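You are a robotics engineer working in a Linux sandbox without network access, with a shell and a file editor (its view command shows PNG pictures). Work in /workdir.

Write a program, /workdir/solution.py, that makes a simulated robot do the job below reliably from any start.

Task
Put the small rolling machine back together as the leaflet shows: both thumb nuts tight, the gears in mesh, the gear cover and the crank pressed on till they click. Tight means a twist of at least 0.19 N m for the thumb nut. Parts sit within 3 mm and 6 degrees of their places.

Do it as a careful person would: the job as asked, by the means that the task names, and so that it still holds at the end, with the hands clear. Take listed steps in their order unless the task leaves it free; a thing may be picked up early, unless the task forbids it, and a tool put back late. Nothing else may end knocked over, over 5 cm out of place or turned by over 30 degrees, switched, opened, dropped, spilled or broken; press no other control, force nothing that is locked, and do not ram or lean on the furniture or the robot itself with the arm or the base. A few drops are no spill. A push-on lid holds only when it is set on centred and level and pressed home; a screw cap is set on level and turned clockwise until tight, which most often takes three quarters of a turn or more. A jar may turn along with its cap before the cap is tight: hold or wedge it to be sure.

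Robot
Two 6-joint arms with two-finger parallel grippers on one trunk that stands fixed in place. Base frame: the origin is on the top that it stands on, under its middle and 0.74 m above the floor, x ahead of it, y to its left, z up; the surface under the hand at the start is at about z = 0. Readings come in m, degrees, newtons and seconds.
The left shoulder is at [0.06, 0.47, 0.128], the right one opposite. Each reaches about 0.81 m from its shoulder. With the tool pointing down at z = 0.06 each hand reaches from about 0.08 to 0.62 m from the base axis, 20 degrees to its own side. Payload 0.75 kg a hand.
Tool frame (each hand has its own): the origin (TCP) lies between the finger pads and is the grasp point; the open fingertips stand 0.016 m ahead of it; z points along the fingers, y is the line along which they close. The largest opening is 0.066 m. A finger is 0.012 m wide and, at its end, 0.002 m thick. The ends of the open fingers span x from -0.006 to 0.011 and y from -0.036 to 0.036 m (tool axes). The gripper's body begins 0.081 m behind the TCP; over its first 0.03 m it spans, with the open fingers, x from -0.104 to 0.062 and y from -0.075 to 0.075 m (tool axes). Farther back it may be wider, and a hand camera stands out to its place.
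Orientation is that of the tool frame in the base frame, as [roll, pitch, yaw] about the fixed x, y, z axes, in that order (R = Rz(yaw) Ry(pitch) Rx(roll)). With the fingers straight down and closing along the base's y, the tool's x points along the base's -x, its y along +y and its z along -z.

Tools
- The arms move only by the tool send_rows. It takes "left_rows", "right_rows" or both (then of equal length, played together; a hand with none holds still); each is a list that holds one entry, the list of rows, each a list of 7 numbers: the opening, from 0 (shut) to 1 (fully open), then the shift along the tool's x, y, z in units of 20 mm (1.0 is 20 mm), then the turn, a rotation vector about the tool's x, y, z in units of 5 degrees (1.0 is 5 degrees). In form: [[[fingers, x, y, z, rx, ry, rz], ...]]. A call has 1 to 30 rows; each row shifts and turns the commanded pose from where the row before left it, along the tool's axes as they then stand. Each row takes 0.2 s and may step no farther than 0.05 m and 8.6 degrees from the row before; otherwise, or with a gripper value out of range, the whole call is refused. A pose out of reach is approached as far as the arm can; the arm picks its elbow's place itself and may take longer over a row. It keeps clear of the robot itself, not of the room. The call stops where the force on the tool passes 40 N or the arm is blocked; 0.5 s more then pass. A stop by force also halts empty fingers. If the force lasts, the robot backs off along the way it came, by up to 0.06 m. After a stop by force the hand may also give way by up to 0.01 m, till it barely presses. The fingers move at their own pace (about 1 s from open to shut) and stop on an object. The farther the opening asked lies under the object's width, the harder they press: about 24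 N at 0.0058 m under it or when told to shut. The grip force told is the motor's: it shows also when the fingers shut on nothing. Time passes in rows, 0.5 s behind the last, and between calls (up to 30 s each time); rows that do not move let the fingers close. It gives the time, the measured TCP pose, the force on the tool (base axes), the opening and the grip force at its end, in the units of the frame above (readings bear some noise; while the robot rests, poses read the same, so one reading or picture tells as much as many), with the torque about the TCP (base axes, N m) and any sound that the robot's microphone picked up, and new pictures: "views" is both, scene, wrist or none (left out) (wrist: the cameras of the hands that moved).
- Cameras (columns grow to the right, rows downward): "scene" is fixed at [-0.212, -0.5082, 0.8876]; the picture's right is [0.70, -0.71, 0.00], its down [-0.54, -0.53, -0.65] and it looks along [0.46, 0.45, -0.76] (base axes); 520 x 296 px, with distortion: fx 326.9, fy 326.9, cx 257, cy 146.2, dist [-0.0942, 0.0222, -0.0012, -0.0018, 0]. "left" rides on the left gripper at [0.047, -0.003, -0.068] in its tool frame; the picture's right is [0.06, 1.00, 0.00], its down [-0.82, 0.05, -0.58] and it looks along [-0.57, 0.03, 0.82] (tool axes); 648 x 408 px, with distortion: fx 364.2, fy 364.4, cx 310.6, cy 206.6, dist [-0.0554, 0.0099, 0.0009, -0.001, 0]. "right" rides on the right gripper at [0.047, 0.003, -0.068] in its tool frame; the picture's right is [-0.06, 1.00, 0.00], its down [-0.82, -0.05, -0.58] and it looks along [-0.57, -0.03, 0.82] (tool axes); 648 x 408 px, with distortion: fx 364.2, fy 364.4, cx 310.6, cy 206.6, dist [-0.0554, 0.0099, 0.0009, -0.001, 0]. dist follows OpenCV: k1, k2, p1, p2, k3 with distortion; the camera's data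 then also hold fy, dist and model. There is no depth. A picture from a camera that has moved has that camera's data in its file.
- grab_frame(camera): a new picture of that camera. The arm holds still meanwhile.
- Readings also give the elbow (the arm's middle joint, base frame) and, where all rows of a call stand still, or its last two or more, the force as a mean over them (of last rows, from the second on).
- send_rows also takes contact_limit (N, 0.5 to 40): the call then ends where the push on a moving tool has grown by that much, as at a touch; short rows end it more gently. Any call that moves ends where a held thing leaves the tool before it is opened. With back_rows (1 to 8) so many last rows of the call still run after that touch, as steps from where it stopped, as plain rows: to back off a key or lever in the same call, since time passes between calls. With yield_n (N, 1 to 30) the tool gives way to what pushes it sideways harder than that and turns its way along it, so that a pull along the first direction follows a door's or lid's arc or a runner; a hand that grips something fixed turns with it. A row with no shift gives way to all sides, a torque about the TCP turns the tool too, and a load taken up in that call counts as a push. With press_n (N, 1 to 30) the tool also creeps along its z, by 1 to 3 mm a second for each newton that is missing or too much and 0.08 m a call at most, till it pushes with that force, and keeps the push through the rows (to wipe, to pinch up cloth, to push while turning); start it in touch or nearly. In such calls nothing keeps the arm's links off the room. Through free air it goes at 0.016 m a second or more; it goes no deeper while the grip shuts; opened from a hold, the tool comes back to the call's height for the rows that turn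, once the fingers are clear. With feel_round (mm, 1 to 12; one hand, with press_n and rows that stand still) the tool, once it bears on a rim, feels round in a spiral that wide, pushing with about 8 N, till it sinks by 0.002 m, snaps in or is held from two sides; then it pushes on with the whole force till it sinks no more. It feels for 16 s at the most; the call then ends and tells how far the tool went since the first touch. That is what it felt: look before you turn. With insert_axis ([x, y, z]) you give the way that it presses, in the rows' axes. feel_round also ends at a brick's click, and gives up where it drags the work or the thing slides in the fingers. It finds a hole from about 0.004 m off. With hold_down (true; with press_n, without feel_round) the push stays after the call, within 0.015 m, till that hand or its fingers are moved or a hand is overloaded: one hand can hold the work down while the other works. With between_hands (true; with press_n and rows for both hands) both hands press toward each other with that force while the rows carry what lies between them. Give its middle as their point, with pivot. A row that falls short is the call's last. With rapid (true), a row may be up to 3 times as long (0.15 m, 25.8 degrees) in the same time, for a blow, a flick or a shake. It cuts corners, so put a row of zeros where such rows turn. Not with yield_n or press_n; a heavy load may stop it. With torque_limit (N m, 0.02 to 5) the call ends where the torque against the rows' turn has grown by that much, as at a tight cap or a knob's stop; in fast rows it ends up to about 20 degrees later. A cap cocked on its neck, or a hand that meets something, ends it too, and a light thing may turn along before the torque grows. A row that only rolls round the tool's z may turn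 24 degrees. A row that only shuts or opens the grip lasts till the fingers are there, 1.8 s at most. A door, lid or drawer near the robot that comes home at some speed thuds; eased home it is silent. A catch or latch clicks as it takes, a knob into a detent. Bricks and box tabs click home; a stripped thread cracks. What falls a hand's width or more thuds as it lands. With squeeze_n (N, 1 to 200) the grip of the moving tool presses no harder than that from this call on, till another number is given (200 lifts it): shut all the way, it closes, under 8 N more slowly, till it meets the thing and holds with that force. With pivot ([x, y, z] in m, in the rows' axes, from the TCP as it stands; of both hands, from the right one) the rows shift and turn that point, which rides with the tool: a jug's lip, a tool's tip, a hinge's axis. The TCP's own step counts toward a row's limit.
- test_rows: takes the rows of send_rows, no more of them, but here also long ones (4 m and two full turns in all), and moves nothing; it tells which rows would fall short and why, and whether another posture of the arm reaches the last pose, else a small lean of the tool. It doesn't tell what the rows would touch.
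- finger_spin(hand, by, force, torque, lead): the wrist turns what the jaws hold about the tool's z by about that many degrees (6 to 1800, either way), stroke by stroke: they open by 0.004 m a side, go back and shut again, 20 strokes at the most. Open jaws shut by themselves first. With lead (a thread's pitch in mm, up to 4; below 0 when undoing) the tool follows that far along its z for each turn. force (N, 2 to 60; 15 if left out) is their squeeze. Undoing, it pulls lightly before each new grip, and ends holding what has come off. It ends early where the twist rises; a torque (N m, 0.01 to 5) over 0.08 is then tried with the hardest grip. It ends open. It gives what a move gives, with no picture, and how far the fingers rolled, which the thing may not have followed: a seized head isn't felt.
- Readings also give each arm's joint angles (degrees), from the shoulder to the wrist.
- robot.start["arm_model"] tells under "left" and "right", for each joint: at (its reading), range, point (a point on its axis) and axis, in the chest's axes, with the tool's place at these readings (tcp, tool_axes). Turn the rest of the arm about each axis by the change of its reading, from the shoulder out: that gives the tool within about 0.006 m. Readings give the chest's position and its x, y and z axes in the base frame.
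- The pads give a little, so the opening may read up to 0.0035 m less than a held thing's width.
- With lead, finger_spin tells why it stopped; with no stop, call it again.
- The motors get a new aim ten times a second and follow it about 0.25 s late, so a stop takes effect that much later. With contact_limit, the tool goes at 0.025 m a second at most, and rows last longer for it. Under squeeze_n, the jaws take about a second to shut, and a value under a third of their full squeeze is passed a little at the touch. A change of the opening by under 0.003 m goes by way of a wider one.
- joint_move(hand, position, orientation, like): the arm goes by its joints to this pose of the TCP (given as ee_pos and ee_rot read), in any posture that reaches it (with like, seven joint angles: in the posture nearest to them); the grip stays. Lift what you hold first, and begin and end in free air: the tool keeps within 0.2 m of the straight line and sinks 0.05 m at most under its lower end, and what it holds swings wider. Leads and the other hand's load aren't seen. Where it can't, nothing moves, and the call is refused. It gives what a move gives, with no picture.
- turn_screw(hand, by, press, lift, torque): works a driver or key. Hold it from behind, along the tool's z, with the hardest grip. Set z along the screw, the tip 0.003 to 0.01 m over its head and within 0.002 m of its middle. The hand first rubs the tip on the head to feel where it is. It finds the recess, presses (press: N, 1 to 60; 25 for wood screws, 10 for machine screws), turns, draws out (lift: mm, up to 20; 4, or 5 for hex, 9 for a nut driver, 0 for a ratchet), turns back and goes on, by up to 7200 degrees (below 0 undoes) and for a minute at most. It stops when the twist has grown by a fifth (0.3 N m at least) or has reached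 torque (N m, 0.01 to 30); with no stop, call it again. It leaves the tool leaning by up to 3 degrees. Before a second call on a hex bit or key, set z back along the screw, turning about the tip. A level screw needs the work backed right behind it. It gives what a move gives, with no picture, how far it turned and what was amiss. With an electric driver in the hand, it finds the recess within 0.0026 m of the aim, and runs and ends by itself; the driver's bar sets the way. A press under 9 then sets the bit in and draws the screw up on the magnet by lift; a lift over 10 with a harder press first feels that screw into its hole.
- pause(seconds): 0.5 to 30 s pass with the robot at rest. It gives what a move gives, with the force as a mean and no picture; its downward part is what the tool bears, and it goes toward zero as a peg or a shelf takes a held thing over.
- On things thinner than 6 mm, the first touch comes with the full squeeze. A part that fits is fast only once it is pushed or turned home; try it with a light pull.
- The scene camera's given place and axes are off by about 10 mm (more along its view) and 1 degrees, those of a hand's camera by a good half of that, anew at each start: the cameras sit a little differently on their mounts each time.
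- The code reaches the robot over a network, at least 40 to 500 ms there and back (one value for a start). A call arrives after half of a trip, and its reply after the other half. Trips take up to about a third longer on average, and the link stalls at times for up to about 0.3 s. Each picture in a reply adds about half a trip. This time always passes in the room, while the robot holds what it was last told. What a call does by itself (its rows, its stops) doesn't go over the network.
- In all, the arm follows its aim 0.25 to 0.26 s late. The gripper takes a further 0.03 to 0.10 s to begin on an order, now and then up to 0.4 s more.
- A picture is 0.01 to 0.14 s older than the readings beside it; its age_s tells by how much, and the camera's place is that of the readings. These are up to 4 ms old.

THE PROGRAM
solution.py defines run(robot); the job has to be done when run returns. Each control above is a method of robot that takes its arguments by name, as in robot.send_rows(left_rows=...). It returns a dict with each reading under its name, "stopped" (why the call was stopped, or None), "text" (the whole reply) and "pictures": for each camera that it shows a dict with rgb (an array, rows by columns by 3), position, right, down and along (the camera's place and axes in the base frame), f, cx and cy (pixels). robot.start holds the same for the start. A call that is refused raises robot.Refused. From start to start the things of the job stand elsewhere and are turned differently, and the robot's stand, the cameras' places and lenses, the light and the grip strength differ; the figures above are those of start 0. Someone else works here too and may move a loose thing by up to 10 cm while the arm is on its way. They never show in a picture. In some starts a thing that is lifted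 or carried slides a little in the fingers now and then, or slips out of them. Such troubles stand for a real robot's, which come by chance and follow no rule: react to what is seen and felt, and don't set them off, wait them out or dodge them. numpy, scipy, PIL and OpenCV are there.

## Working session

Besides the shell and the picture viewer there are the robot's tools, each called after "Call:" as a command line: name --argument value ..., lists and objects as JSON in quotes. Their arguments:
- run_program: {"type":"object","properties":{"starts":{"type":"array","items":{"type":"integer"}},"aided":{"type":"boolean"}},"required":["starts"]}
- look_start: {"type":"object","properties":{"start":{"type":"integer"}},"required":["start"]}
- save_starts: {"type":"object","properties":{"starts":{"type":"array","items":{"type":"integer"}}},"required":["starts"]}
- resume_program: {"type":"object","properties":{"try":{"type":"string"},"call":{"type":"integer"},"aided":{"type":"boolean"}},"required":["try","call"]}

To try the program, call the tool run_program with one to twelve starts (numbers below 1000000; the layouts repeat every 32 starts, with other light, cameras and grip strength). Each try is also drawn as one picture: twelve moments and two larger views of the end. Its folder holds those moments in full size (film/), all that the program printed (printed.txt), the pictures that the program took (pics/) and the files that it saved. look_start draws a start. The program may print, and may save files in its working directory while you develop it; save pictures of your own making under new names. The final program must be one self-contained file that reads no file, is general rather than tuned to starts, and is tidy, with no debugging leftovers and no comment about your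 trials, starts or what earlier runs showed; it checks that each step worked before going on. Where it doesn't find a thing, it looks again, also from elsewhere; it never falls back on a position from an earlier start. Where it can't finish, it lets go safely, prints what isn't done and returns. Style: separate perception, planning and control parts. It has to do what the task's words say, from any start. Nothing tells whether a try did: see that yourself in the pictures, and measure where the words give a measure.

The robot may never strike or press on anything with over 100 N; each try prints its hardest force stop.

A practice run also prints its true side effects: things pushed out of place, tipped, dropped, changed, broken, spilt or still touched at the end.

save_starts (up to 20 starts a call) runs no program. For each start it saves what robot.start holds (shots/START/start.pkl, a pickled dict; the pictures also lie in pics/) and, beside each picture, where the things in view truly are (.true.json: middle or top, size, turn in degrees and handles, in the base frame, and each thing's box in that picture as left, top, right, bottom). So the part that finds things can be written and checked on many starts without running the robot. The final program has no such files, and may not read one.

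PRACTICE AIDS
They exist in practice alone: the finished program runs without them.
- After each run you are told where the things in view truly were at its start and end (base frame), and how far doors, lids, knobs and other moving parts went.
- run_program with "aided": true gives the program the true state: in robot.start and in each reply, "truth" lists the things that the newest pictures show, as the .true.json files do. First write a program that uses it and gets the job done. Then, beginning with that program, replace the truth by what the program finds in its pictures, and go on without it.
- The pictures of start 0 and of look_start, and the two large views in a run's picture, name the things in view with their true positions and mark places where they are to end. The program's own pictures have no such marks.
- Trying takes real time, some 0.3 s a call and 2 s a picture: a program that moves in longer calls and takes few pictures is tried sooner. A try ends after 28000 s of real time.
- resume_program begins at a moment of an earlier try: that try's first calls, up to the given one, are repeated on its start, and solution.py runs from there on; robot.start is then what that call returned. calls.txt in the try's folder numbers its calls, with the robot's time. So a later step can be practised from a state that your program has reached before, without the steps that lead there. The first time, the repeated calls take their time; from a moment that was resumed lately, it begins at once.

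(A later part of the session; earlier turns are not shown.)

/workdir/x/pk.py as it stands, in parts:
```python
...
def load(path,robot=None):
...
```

```bash
cd /workdir; ls runs/057_start96 | head; ls runs/057_start96/pics | wc -l; head -c 1500 runs/057_start96/calls.txt; echo; grep -n "stop\|snap\|pop\|thud" runs/057_start96/calls.txt | cut -c1-200 | tail -40
```

```text
calls.txt
film
film.png
pics
printed.txt
solution.py
750
1 1.0 s joint_move
2 2.1 s joint_move
3 3.8 s send_rows
4 5.6 s send_rows
5 6.7 s send_rows
6 8.5 s send_rows
7 9.6 s send_rows
8 11.7 s send_rows
9 12.8 s send_rows
10 14.7 s send_rows
11 15.8 s send_rows
12 17.6 s send_rows
13 18.6 s send_rows
14 21.0 s send_rows
15 22.0 s send_rows
16 24.8 s send_rows
17 25.9 s send_rows
18 30.0 s send_rows
19 31.0 s send_rows
20 35.8 s send_rows
21 36.8 s send_rows
22 42.5 s send_rows
23 43.5 s send_rows
24 47.7 s send_rows
25 48.8 s send_rows
26 54.0 s send_rows
27 55.2 s send_rows
28 57.6 s send_rows
29 58.6 s send_rows
30 61.5 s send_rows
31 62.5 s send_rows
32 65.8 s send_rows
33 66.8 s send_rows
34 68.9 s send_rows
35 70.0 s send_rows
36 74.0 s send_rows
37 76.5 s send_rows
38 77.5 s send_rows
39 79.7 s send_rows
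40 80.7 s send_rows
41 83.5 s send_rows
42 84.6 s send_rows
43 89.9 s send_rows
44 90.9 s send_rows
45 93.5 s send_rows
46 94.5 s send_rows
47 99.0 s send_rows
48 100.1 s send_rows
49 103.7 s send_rows
50 104.8 s send_rows
51 115.9 s send_rows
52 117.6 s send_rows
53 118.6 s send_rows
54 122.0 s send_rows
55 123.0 s send_rows
56 125.1 s send_rows
57 126.2 s send_rows
58 129.4 s send_rows
59 130.4 s send_rows
60 132.5 s send_rows
61 135.9 s send_rows
62 136.9 s send_rows
63 139.4 s send_rows
64 140.4 s send_rows
65 144.6 s send_rows
66 145.6 s send_rows
67 147.5 s send_rows
68 148.9 s send_rows
69 149.9 s send_rows
70 153.7 s send_rows
71 154.7 s send_rows
72 158.4 s send_rows
73 161.1 s send_rows
74 162.1 s send_rows
75 164.
```

View /workdir/runs/057_start96/film.png

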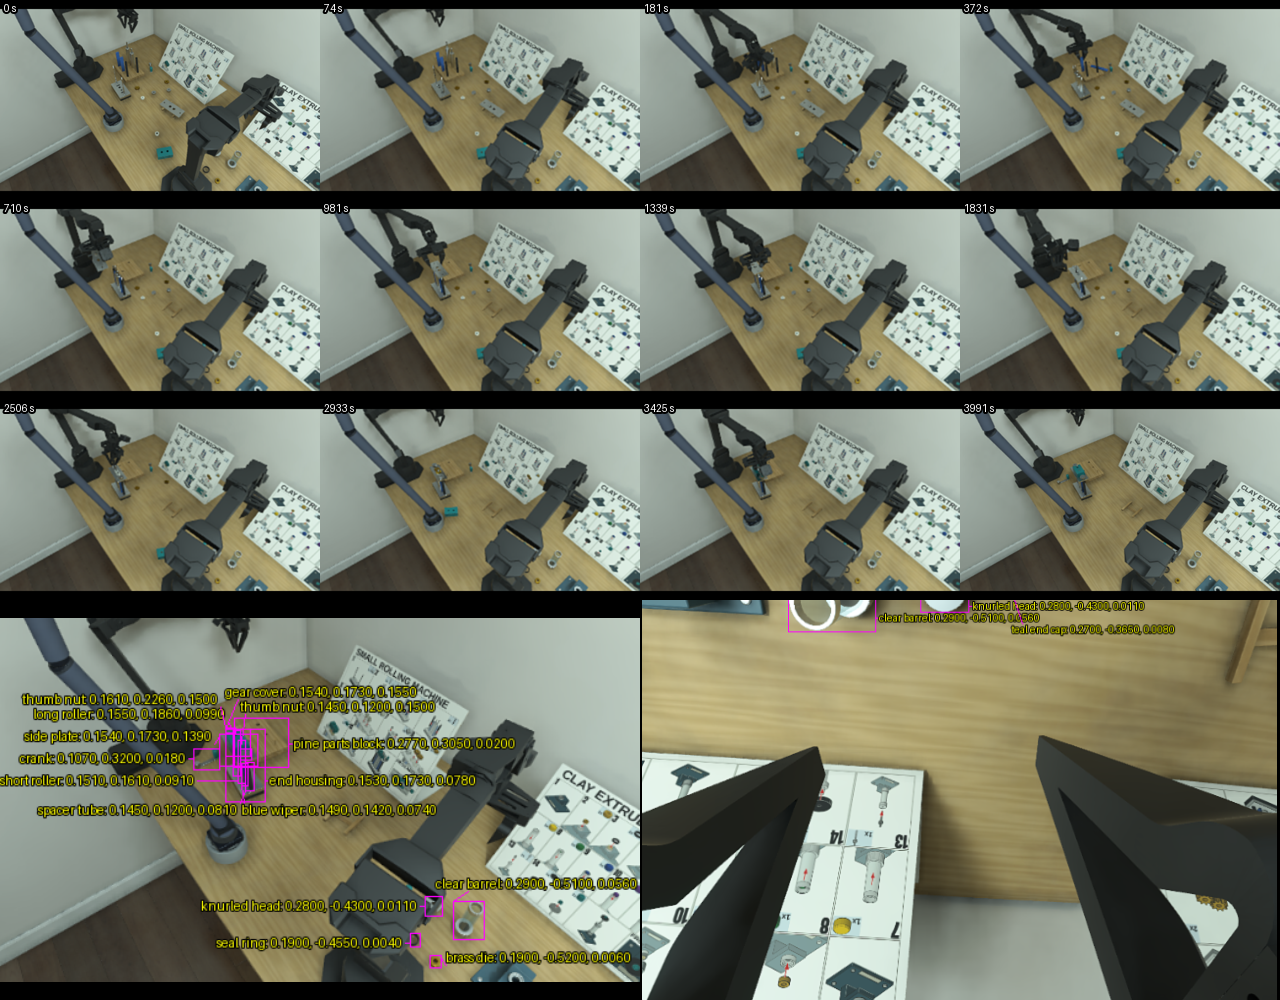

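View /workdir/runs/057_start116/film.png

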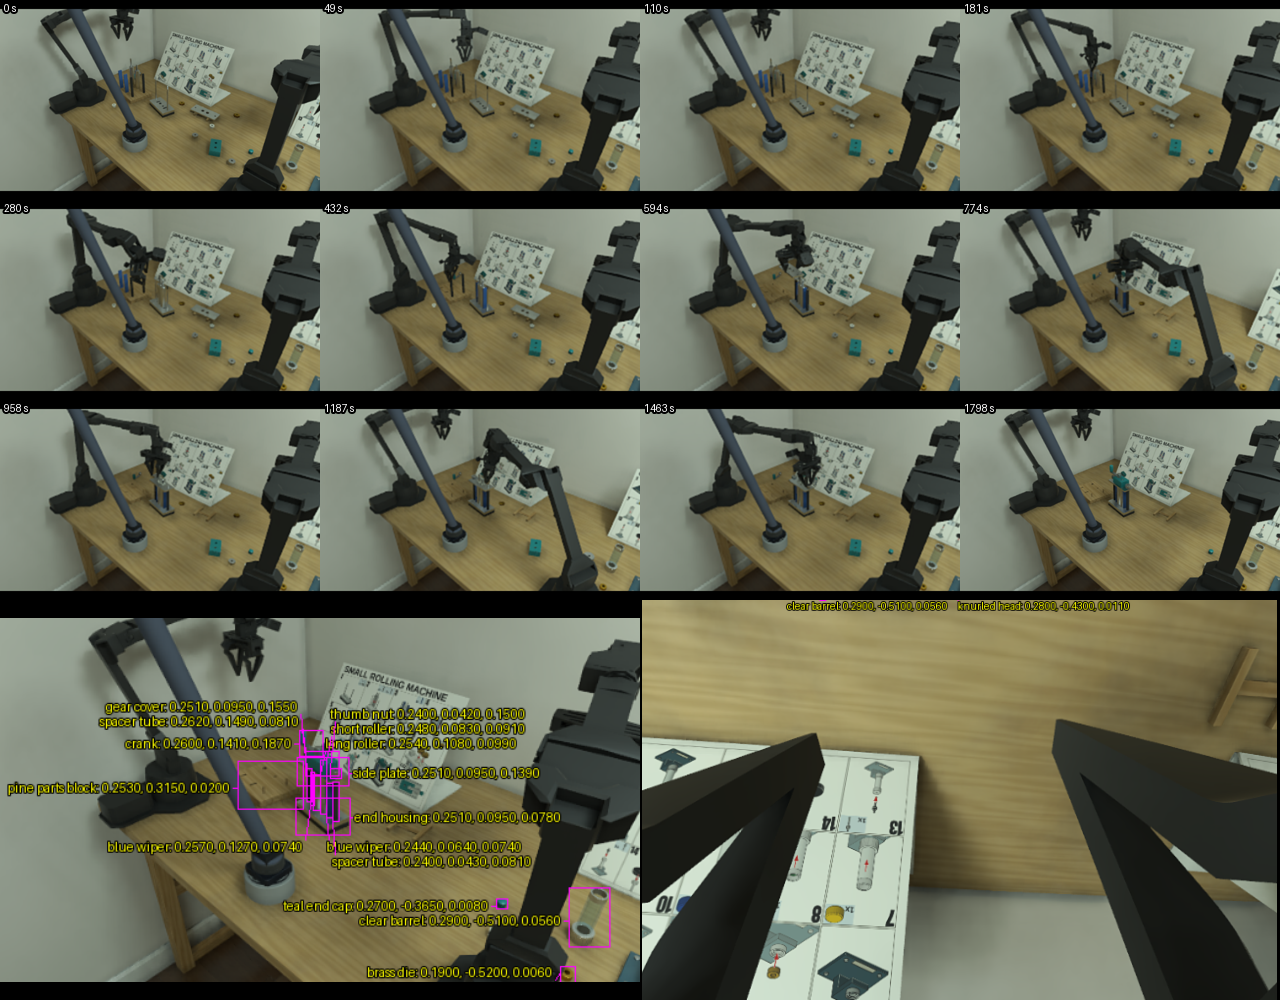

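```bash
cd /workdir; ls runs/057_start96/pics | grep png | head -80 | tr '\n' ' '; ls runs/057_start96/film; cat tools/mont.py; cat runs/057_start96/pics/$(ls runs/057_start96/pics | grep json | sed -n 30p) | head -c 900
```

```text
000_left.png 000_right.png 000_scene.png 006_left.png 008_left.png 011_left.png 013_right.png 016_right.png 018_right.png 021_left.png 024_left.png 027_left.png 030_left.png 033_left.png 036_left.png 038_left.png 041_left.png 043_left.png 046_left.png 050_right.png 053_right.png 055_right.png 058_right.png 060_right.png 063_right.png 065_right.png 070_left.png 072_left.png 075_left.png 077_left.png 081_right.png 084_right.png 086_right.png 090_left.png 092_left.png 096_left.png 099_left.png 1005_left.png 1010_left.png 1015_left.png 1020_left.png 1026_left.png 1032_left.png 1038_left.png 1044_left.png 1049_left.png 1055_left.png 1061_left.png 1069_left.png 106_left.png 1078_left.png 1081_left.png 1089_left.png 1091_left.png 109_left.png 1119_left.png 1122_left.png 1125_left.png 1133_left.png 1135_left.png 1158_left.png 1163_right.png 1166_right.png 1172_right.png 1174_right.png 1188_left.png 1191_left.png 1196_left.png 1198_left.png 1216_left.png 1220_left.png 1223_left.png 1230_left.png 1232_left.png 1247_left.png 1250_left.png 1253_left.png 1256_left.png 1264_left.png 1273_left.png 00_0s.png
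01_74s.png
02_181s.png
03_372s.png
04_710s.png
05_981s.png
06_1339s.png
07_1831s.png
08_2506s.png
09_2933s.png
10_3425s.png
11_3991s.png
import sys,cv2,numpy as np
out=sys.argv[1];cols=int(sys.argv[2]);sc=float(sys.argv[3]);fs=sys.argv[4:]
ims=[]
for f in fs:
    im=cv2.imread(f); im=cv2.resize(im,None,fx=sc,fy=sc,interpolation=cv2.INTER_CUBIC if sc>1 else cv2.INTER_AREA)
    cv2.putText(im,f[-32:],(3,12),0,0.4,(0,255,255),1); ims.append(im)
h=max(i.shape[0] for i in ims);w=max(i.shape[1] for i in ims)
rows=(len(ims)+cols-1)//cols
M=np.zeros((rows*h,cols*w,3),np.uint8)
for k,i in enumerate(ims): M[k//cols*h:k//cols*h+i.shape[0],k%cols*w:k%cols*w+i.shape[1]]=i
cv2.imwrite(out,M)
{"position": [0.179, 0.4426, 0.3501], "right": [0.2764, 0.961, -0.0081], "down": [0.9365, -0.2675, 0.2265], "along": [0.2155, -0.0702, -0.974], "f": 364.2, "cx": 310.6, "cy": 206.6, "fy": 364.4, "dist": [-0.0554, 0.0099, 0.0009, -0.001, 0], "model": "radial", "age_s": 0.046}
```

```bash
cd /workdir/runs/057_start96/pics; F=$(ls *.png | sort -n | awk -F_ '$1>=96 && $1<=420' | head -36); cd /workdir/runs/057_start96/pics; python /workdir/tools/mont.py /workdir/v/a.png 6 0.42 $F; grep -E "^(140|150|160|170|180|190|200|300|400|500|700|900) " ../calls.txt
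```

```text
140 277.9 s send_rows
150 298.4 s send_rows
160 317.1 s send_rows
170 369.3 s send_rows
180 391.8 s send_rows
190 404.8 s send_rows
200 426.1 s send_rows
300 620.2 s send_rows
400 840.2 s send_rows
500 1011.9 s send_rows
700 1289.8 s send_rows
900 1599.1 s send_rows
```

View /workdir/v/a.png

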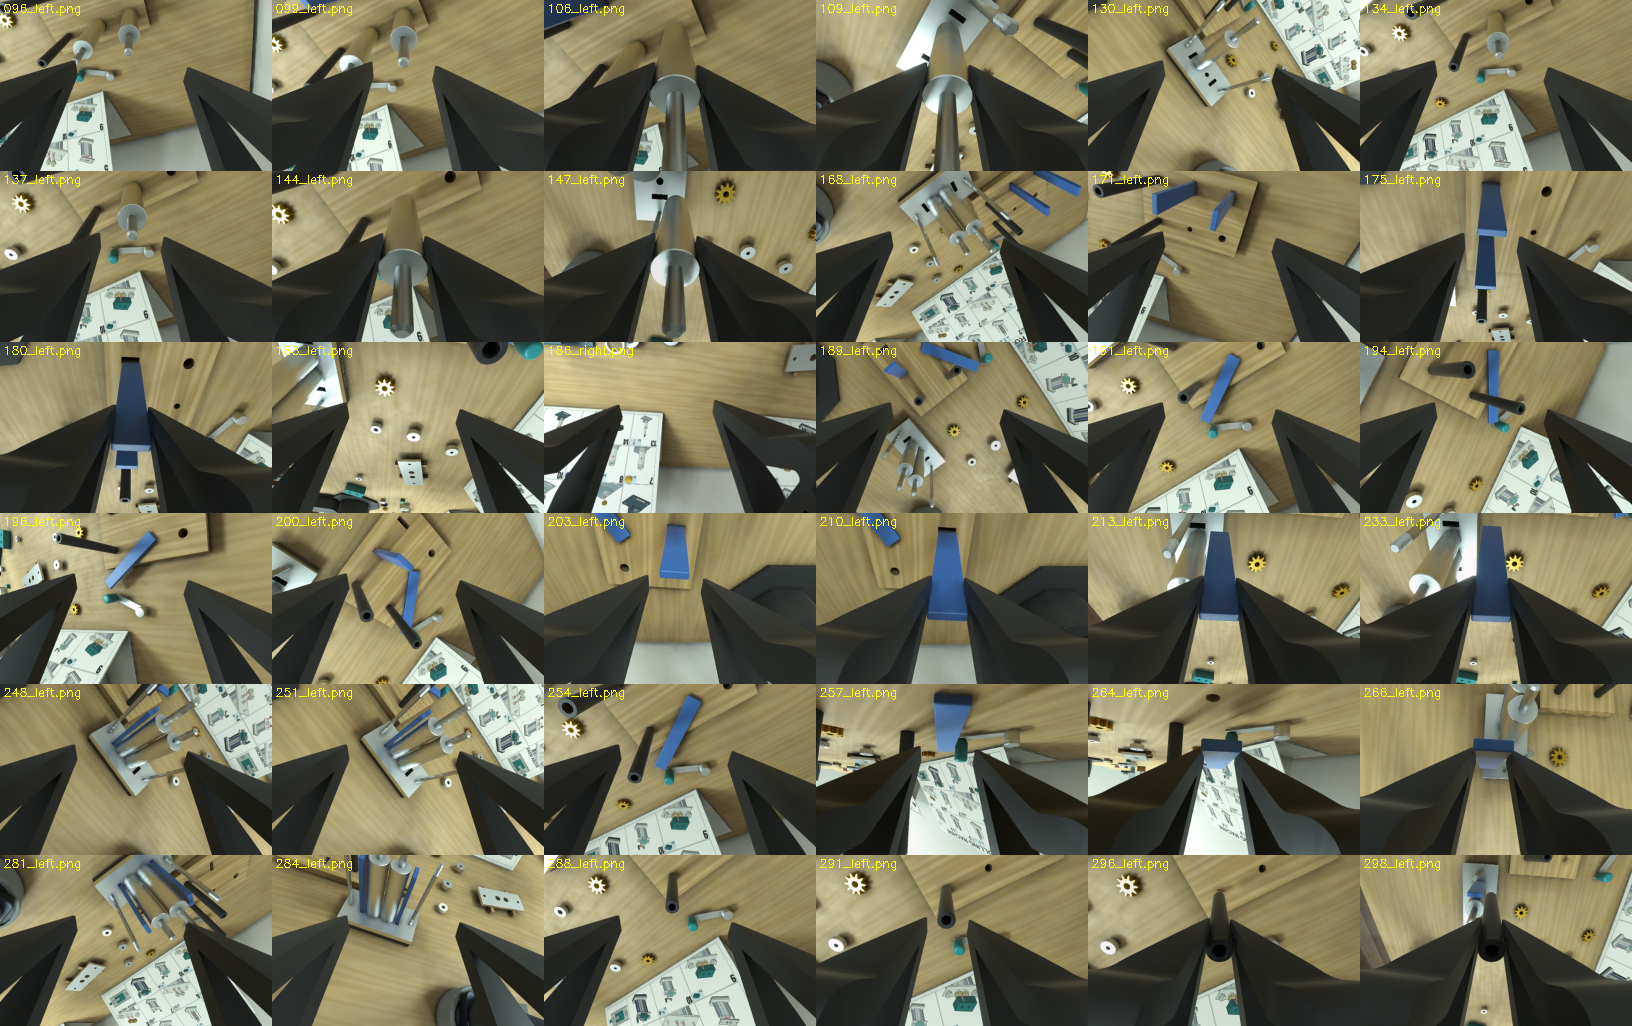

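```bash
cd /workdir/runs/057_start96/pics; ls *.png | sort -n | awk -F_ '$1>=320 {printf "%s ", $1}'; F=$(ls *.png | sort -n | awk -F_ '$1>=330 && $1<=1140' | awk 'NR<14 || NR%5==0' | head -36); python /workdir/tools/mont.py /workdir/v/a.png 6 0.42 $F;  F=$(ls *.png | sort -n | awk -F_ '$1>=1560' | awk 'NR<20 || NR%4==0' | head -42); python /workdir/tools/mont.py /workdir/v/b.png 6 0.42 $F
```

```text
329 332 335 341 343 370 373 377 382 384 386 388 390 391 393 395 398 401 403 405 407 409 411 414 416 418 420 424 426 430 432 434 436 439 442 452 455 457 460 462 464 466 468 470 474 477 480 483 488 490 499 502 509 511 520 524 528 537 541 545 555 562 574 580 586 591 597 603 610 616 622 628 634 640 646 653 659 665 671 677 683 689 695 702 708 714 719 725 731 737 743 750 756 762 768 774 780 786 792 799 805 812 814 816 818 819 821 823 825 827 829 832 834 837 840 853 859 864 868 872 878 884 889 894 899 903 908 913 919 924 930 936 942 948 953 959 965 969 974 980 986 992 998 1005 1010 1015 1020 1026 1032 1038 1044 1049 1055 1061 1069 1078 1081 1089 1091 1119 1122 1125 1133 1135 1158 1163 1166 1172 1174 1188 1191 1196 1198 1216 1220 1223 1230 1232 1247 1250 1253 1256 1264 1273 1283 1291 1300 1310 1319 1326 1332 1341 1346 1355 1364 1369 1372 1379 1381 1393 1396 1399 1402 1407 1414 1420 1427 1432 1438 1445 1452 1458 1465 1471 1478 1484 1492 1498 1504 1512 1515 1518 1523 1531 1535 1539 1545 1547 1566 1569 1572 1578 1580 1582 1598 1602 1605 1610 1612 1624 1627 1632 1634 1653 1671 1674 1677 1683 1685 1704 1721 1737 1750 1753 1759 1761 1763 1765 1767 1769 1772 1775 1783 1785 1803 1823 1841 1852 1855 1861 1863 1879 1896 1914 1924 1927 1932 1934 1952 1970 1987 1997 2000 2008 2011 2013 2016 2018 2020 2022 2025 2028 2033 2035 2051 2067 2086 2097 2100 2107 2109 2128 2146 2163 
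```

View /workdir/v/a.png

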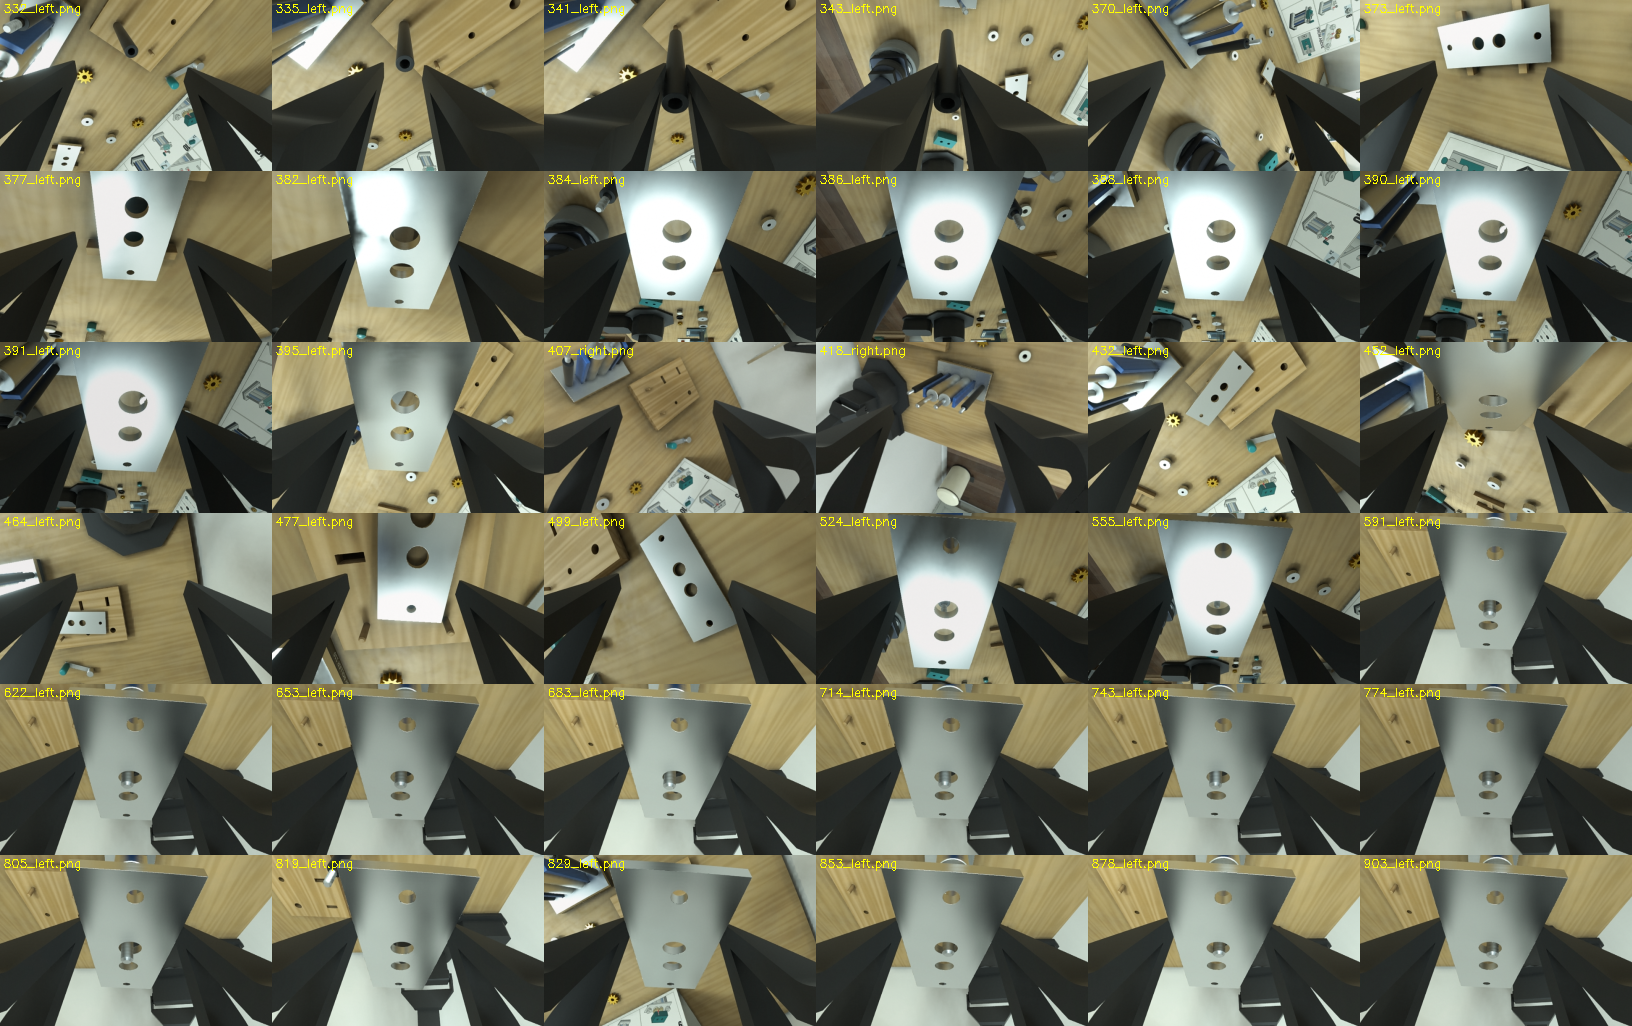

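View /workdir/v/b.png

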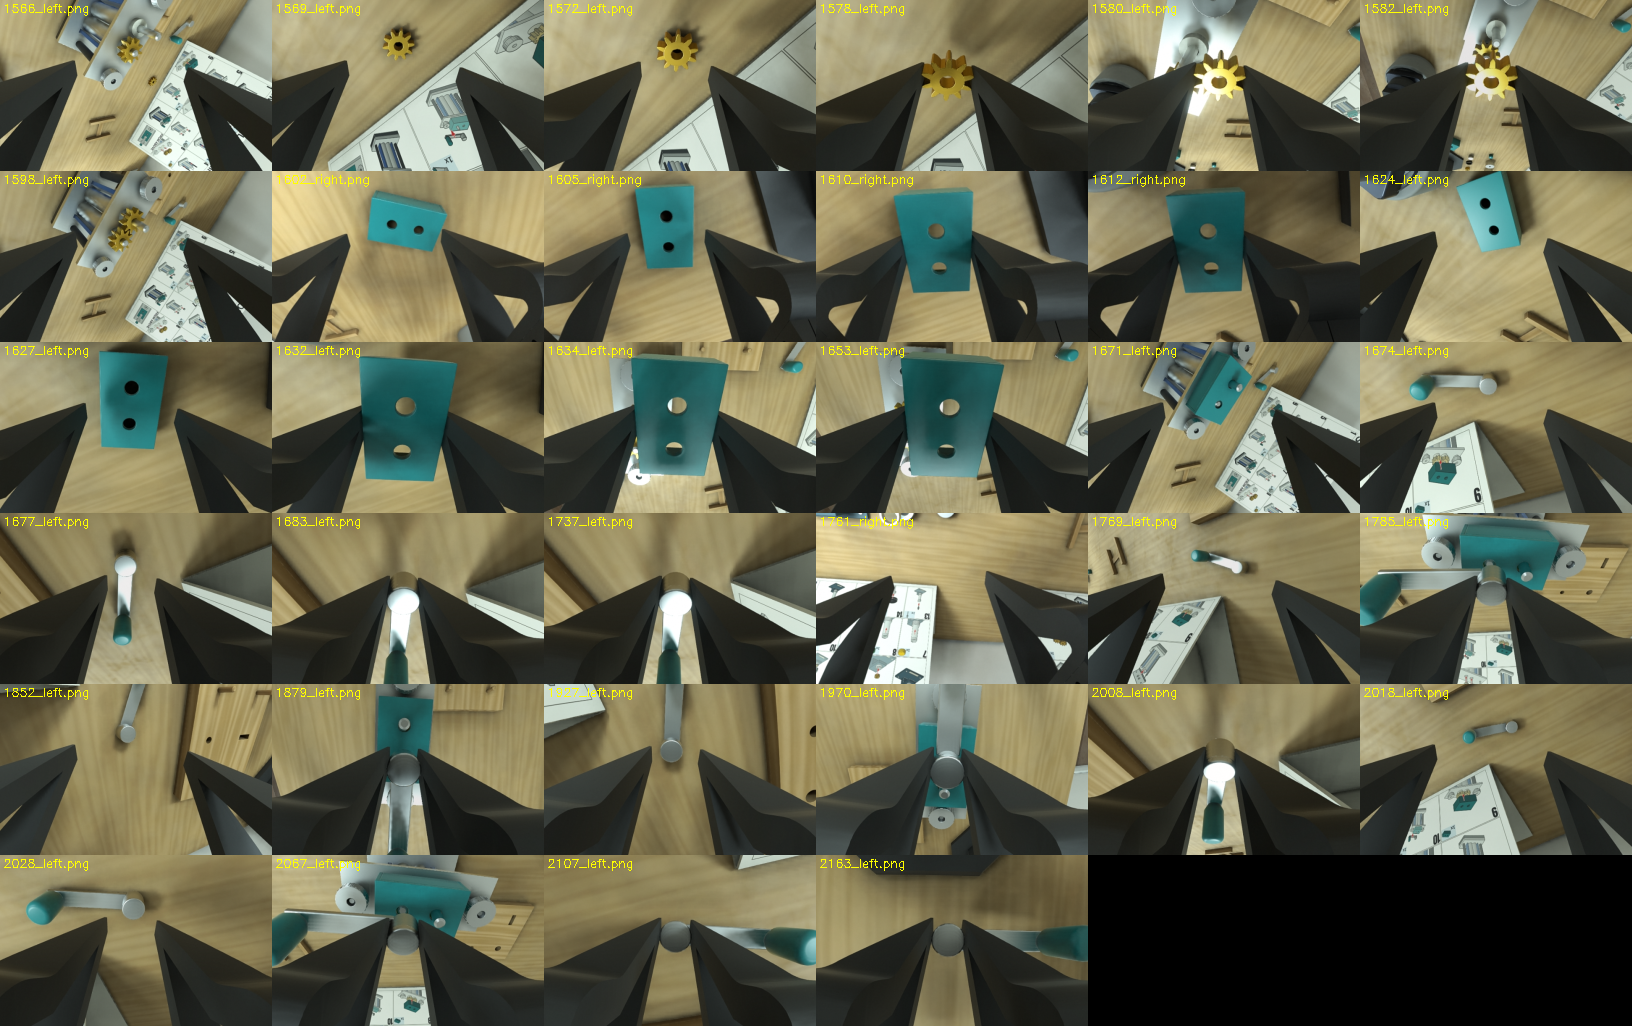

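```bash
cd /workdir/runs/057_start96/pics; python /workdir/tools/mont.py /workdir/v/a.png 4 0.62 384_left.png 386_left.png 388_left.png 390_left.png 391_left.png 393_*.png 395_*.png 398_*.png 401_*.png 403_*.png 405_*.png 409_*.png 411_*.png 414_*.png 416_*.png 420_*.png 424_*.png 426_*.png 430_*.png 520_*.png; for i in 382 384 386 388 390 391 393 395 398 401 403 405 407 409 411 414 416 418 420 424 426 430; do python -c "
import json,glob
f=glob.glob('${i}_*.json')[0];d=json.load(open(f));print(f,d['position'],d['along'])"; done
```

```text
382_left.json [0.2805, -0.045, 0.1012] [0.1353, -0.7035, -0.6976]
384_left.json [0.2019, 0.1765, 0.2573] [-0.0629, -0.718, -0.6932]
386_left.json [0.0908, 0.1948, 0.2549] [-0.0673, -0.716, -0.6949]
388_left.json [0.3212, 0.2247, 0.2568] [-0.0633, -0.7205, -0.6906]
390_left.json [0.2687, 0.2252, 0.2574] [-0.0669, -0.7229, -0.6878]
391_left.json [0.2686, 0.2253, 0.2573] [-0.0669, -0.7228, -0.6879]
393_right.json [0.2639, -0.4352, 0.3508] [0.5382, 0.1533, -0.8287]
395_left.json [0.1821, 0.221, 0.3556] [0.0786, -0.2156, -0.9733]
398_left.json [0.0713, 0.2179, 0.353] [-0.013, -0.232, -0.9727]
401_right.json [0.2523, 0.0809, 0.3578] [0.3268, 0.4811, -0.8135]
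403_right.json [0.2685, 0.0433, 0.3079] [-0.0855, 0.7849, -0.6137]
405_right.json [0.2247, 0.0467, 0.3121] [0.4656, 0.6552, -0.5949]
407_right.json [0.2236, 0.0568, 0.3625] [0.3031, 0.4864, -0.8194]
409_right.json [0.2421, 0.0622, 0.3768] [0.2423, 0.47, -0.8487]
411_right.json [0.2002, 0.0746, 0.368] [0.3327, 0.4253, -0.8417]
414_right.json [0.1823, -0.054, 0.3502] [0.1734, 0.1046, -0.9793]
416_right.json [0.1335, -0.0219, 0.3494] [0.0089, 0.7627, -0.6467]
418_right.json [0.2708, 0.043, 0.3588] [-0.6476, 0.3185, -0.6922]
420_right.json [0.1177, -0.012, 0.3503] [0.1789, 0.6721, -0.7185]
424_left.json [0.2766, 0.3037, 0.2997] [0.3667, -0.5424, -0.7558]
426_right.json [0.2628, -0.4367, 0.352] [0.5279, 0.147, -0.8365]
430_left.json [0.2657, 0.2543, 0.3589] [0.2649, 0.0654, -0.9621]
```

View /workdir/v/a.png

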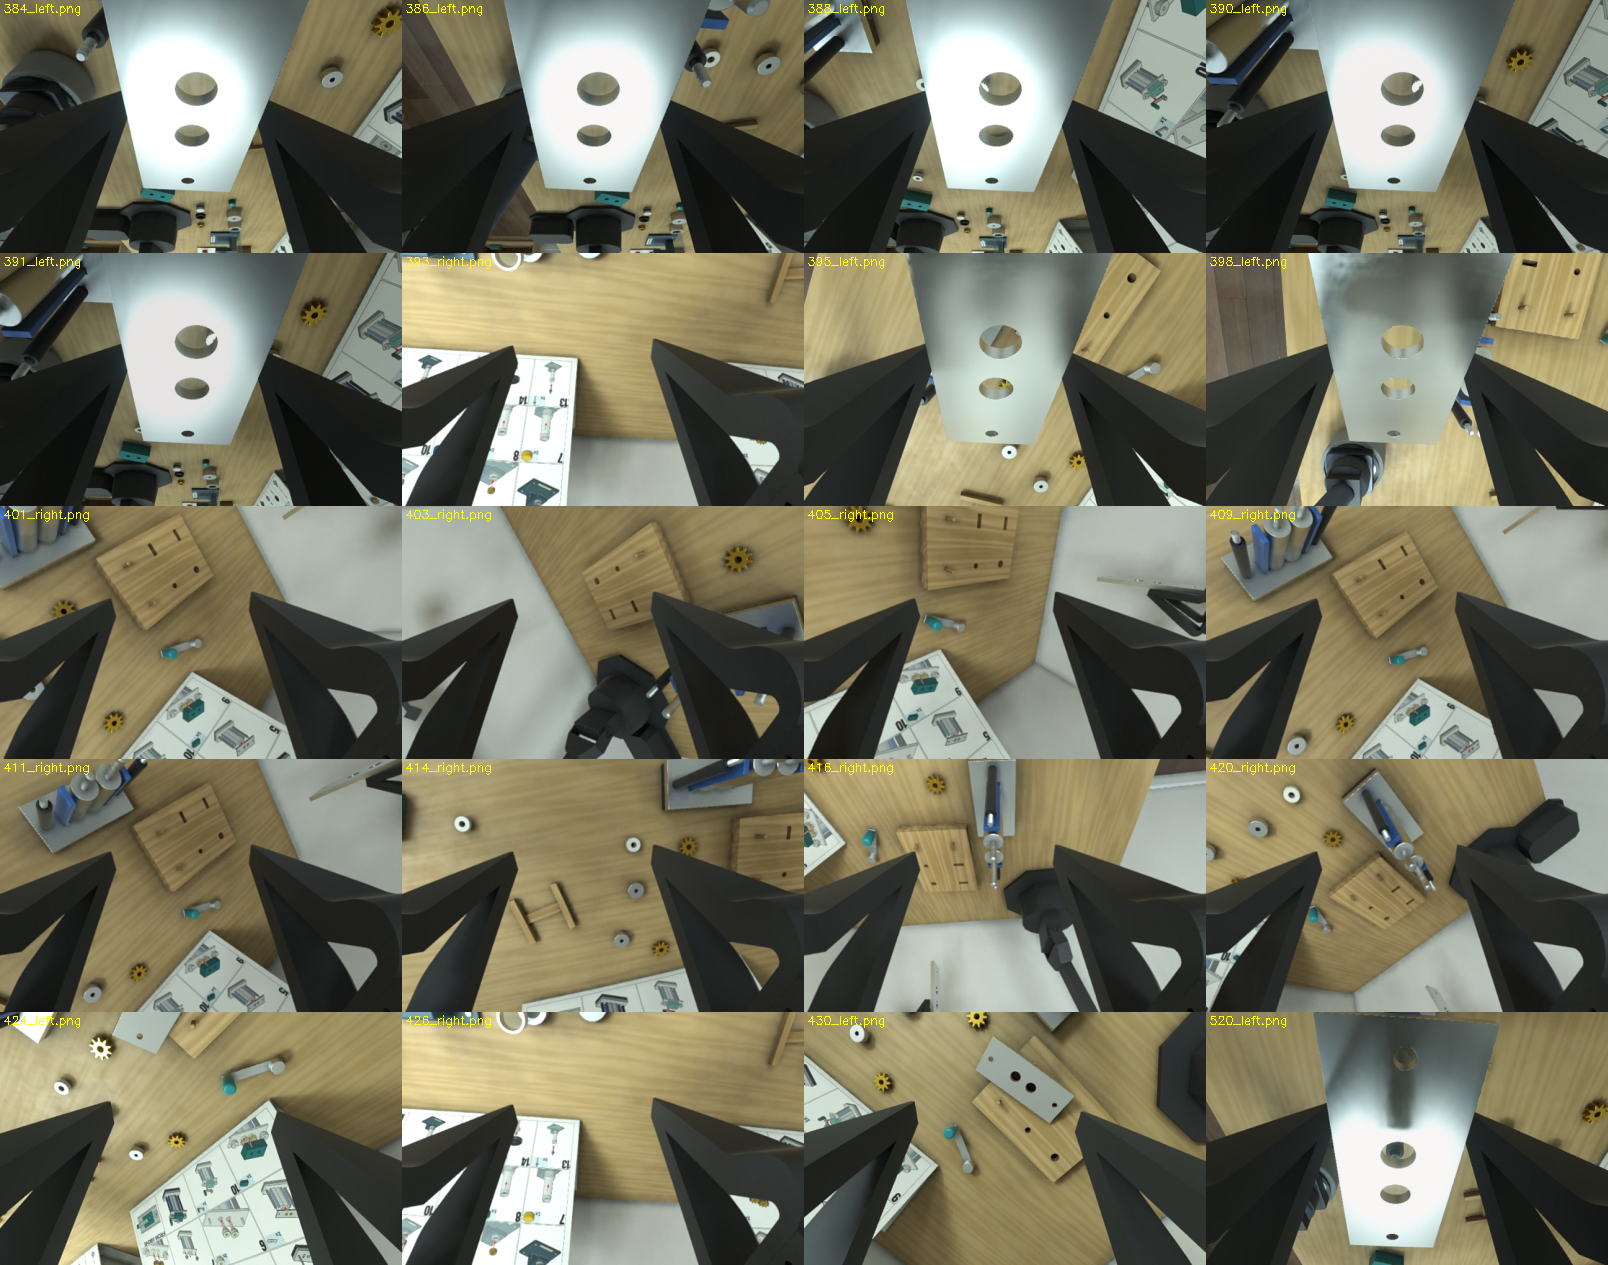

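```bash
cd /workdir; wc -l src/*.py
```

```text
   197 src/a_base.py
   245 src/b_shapes.py
   226 src/c_kit.py
   343 src/d_vision.py
   392 src/e_scan.py
    28 src/f_bench.py
   216 src/g_plan.py
   316 src/h_grasp.py
   192 src/i_arm.py
   292 src/j_crew.py
   222 src/k_fetch.py
   309 src/l_fit.py
   155 src/m_job.py
  3133 total
```

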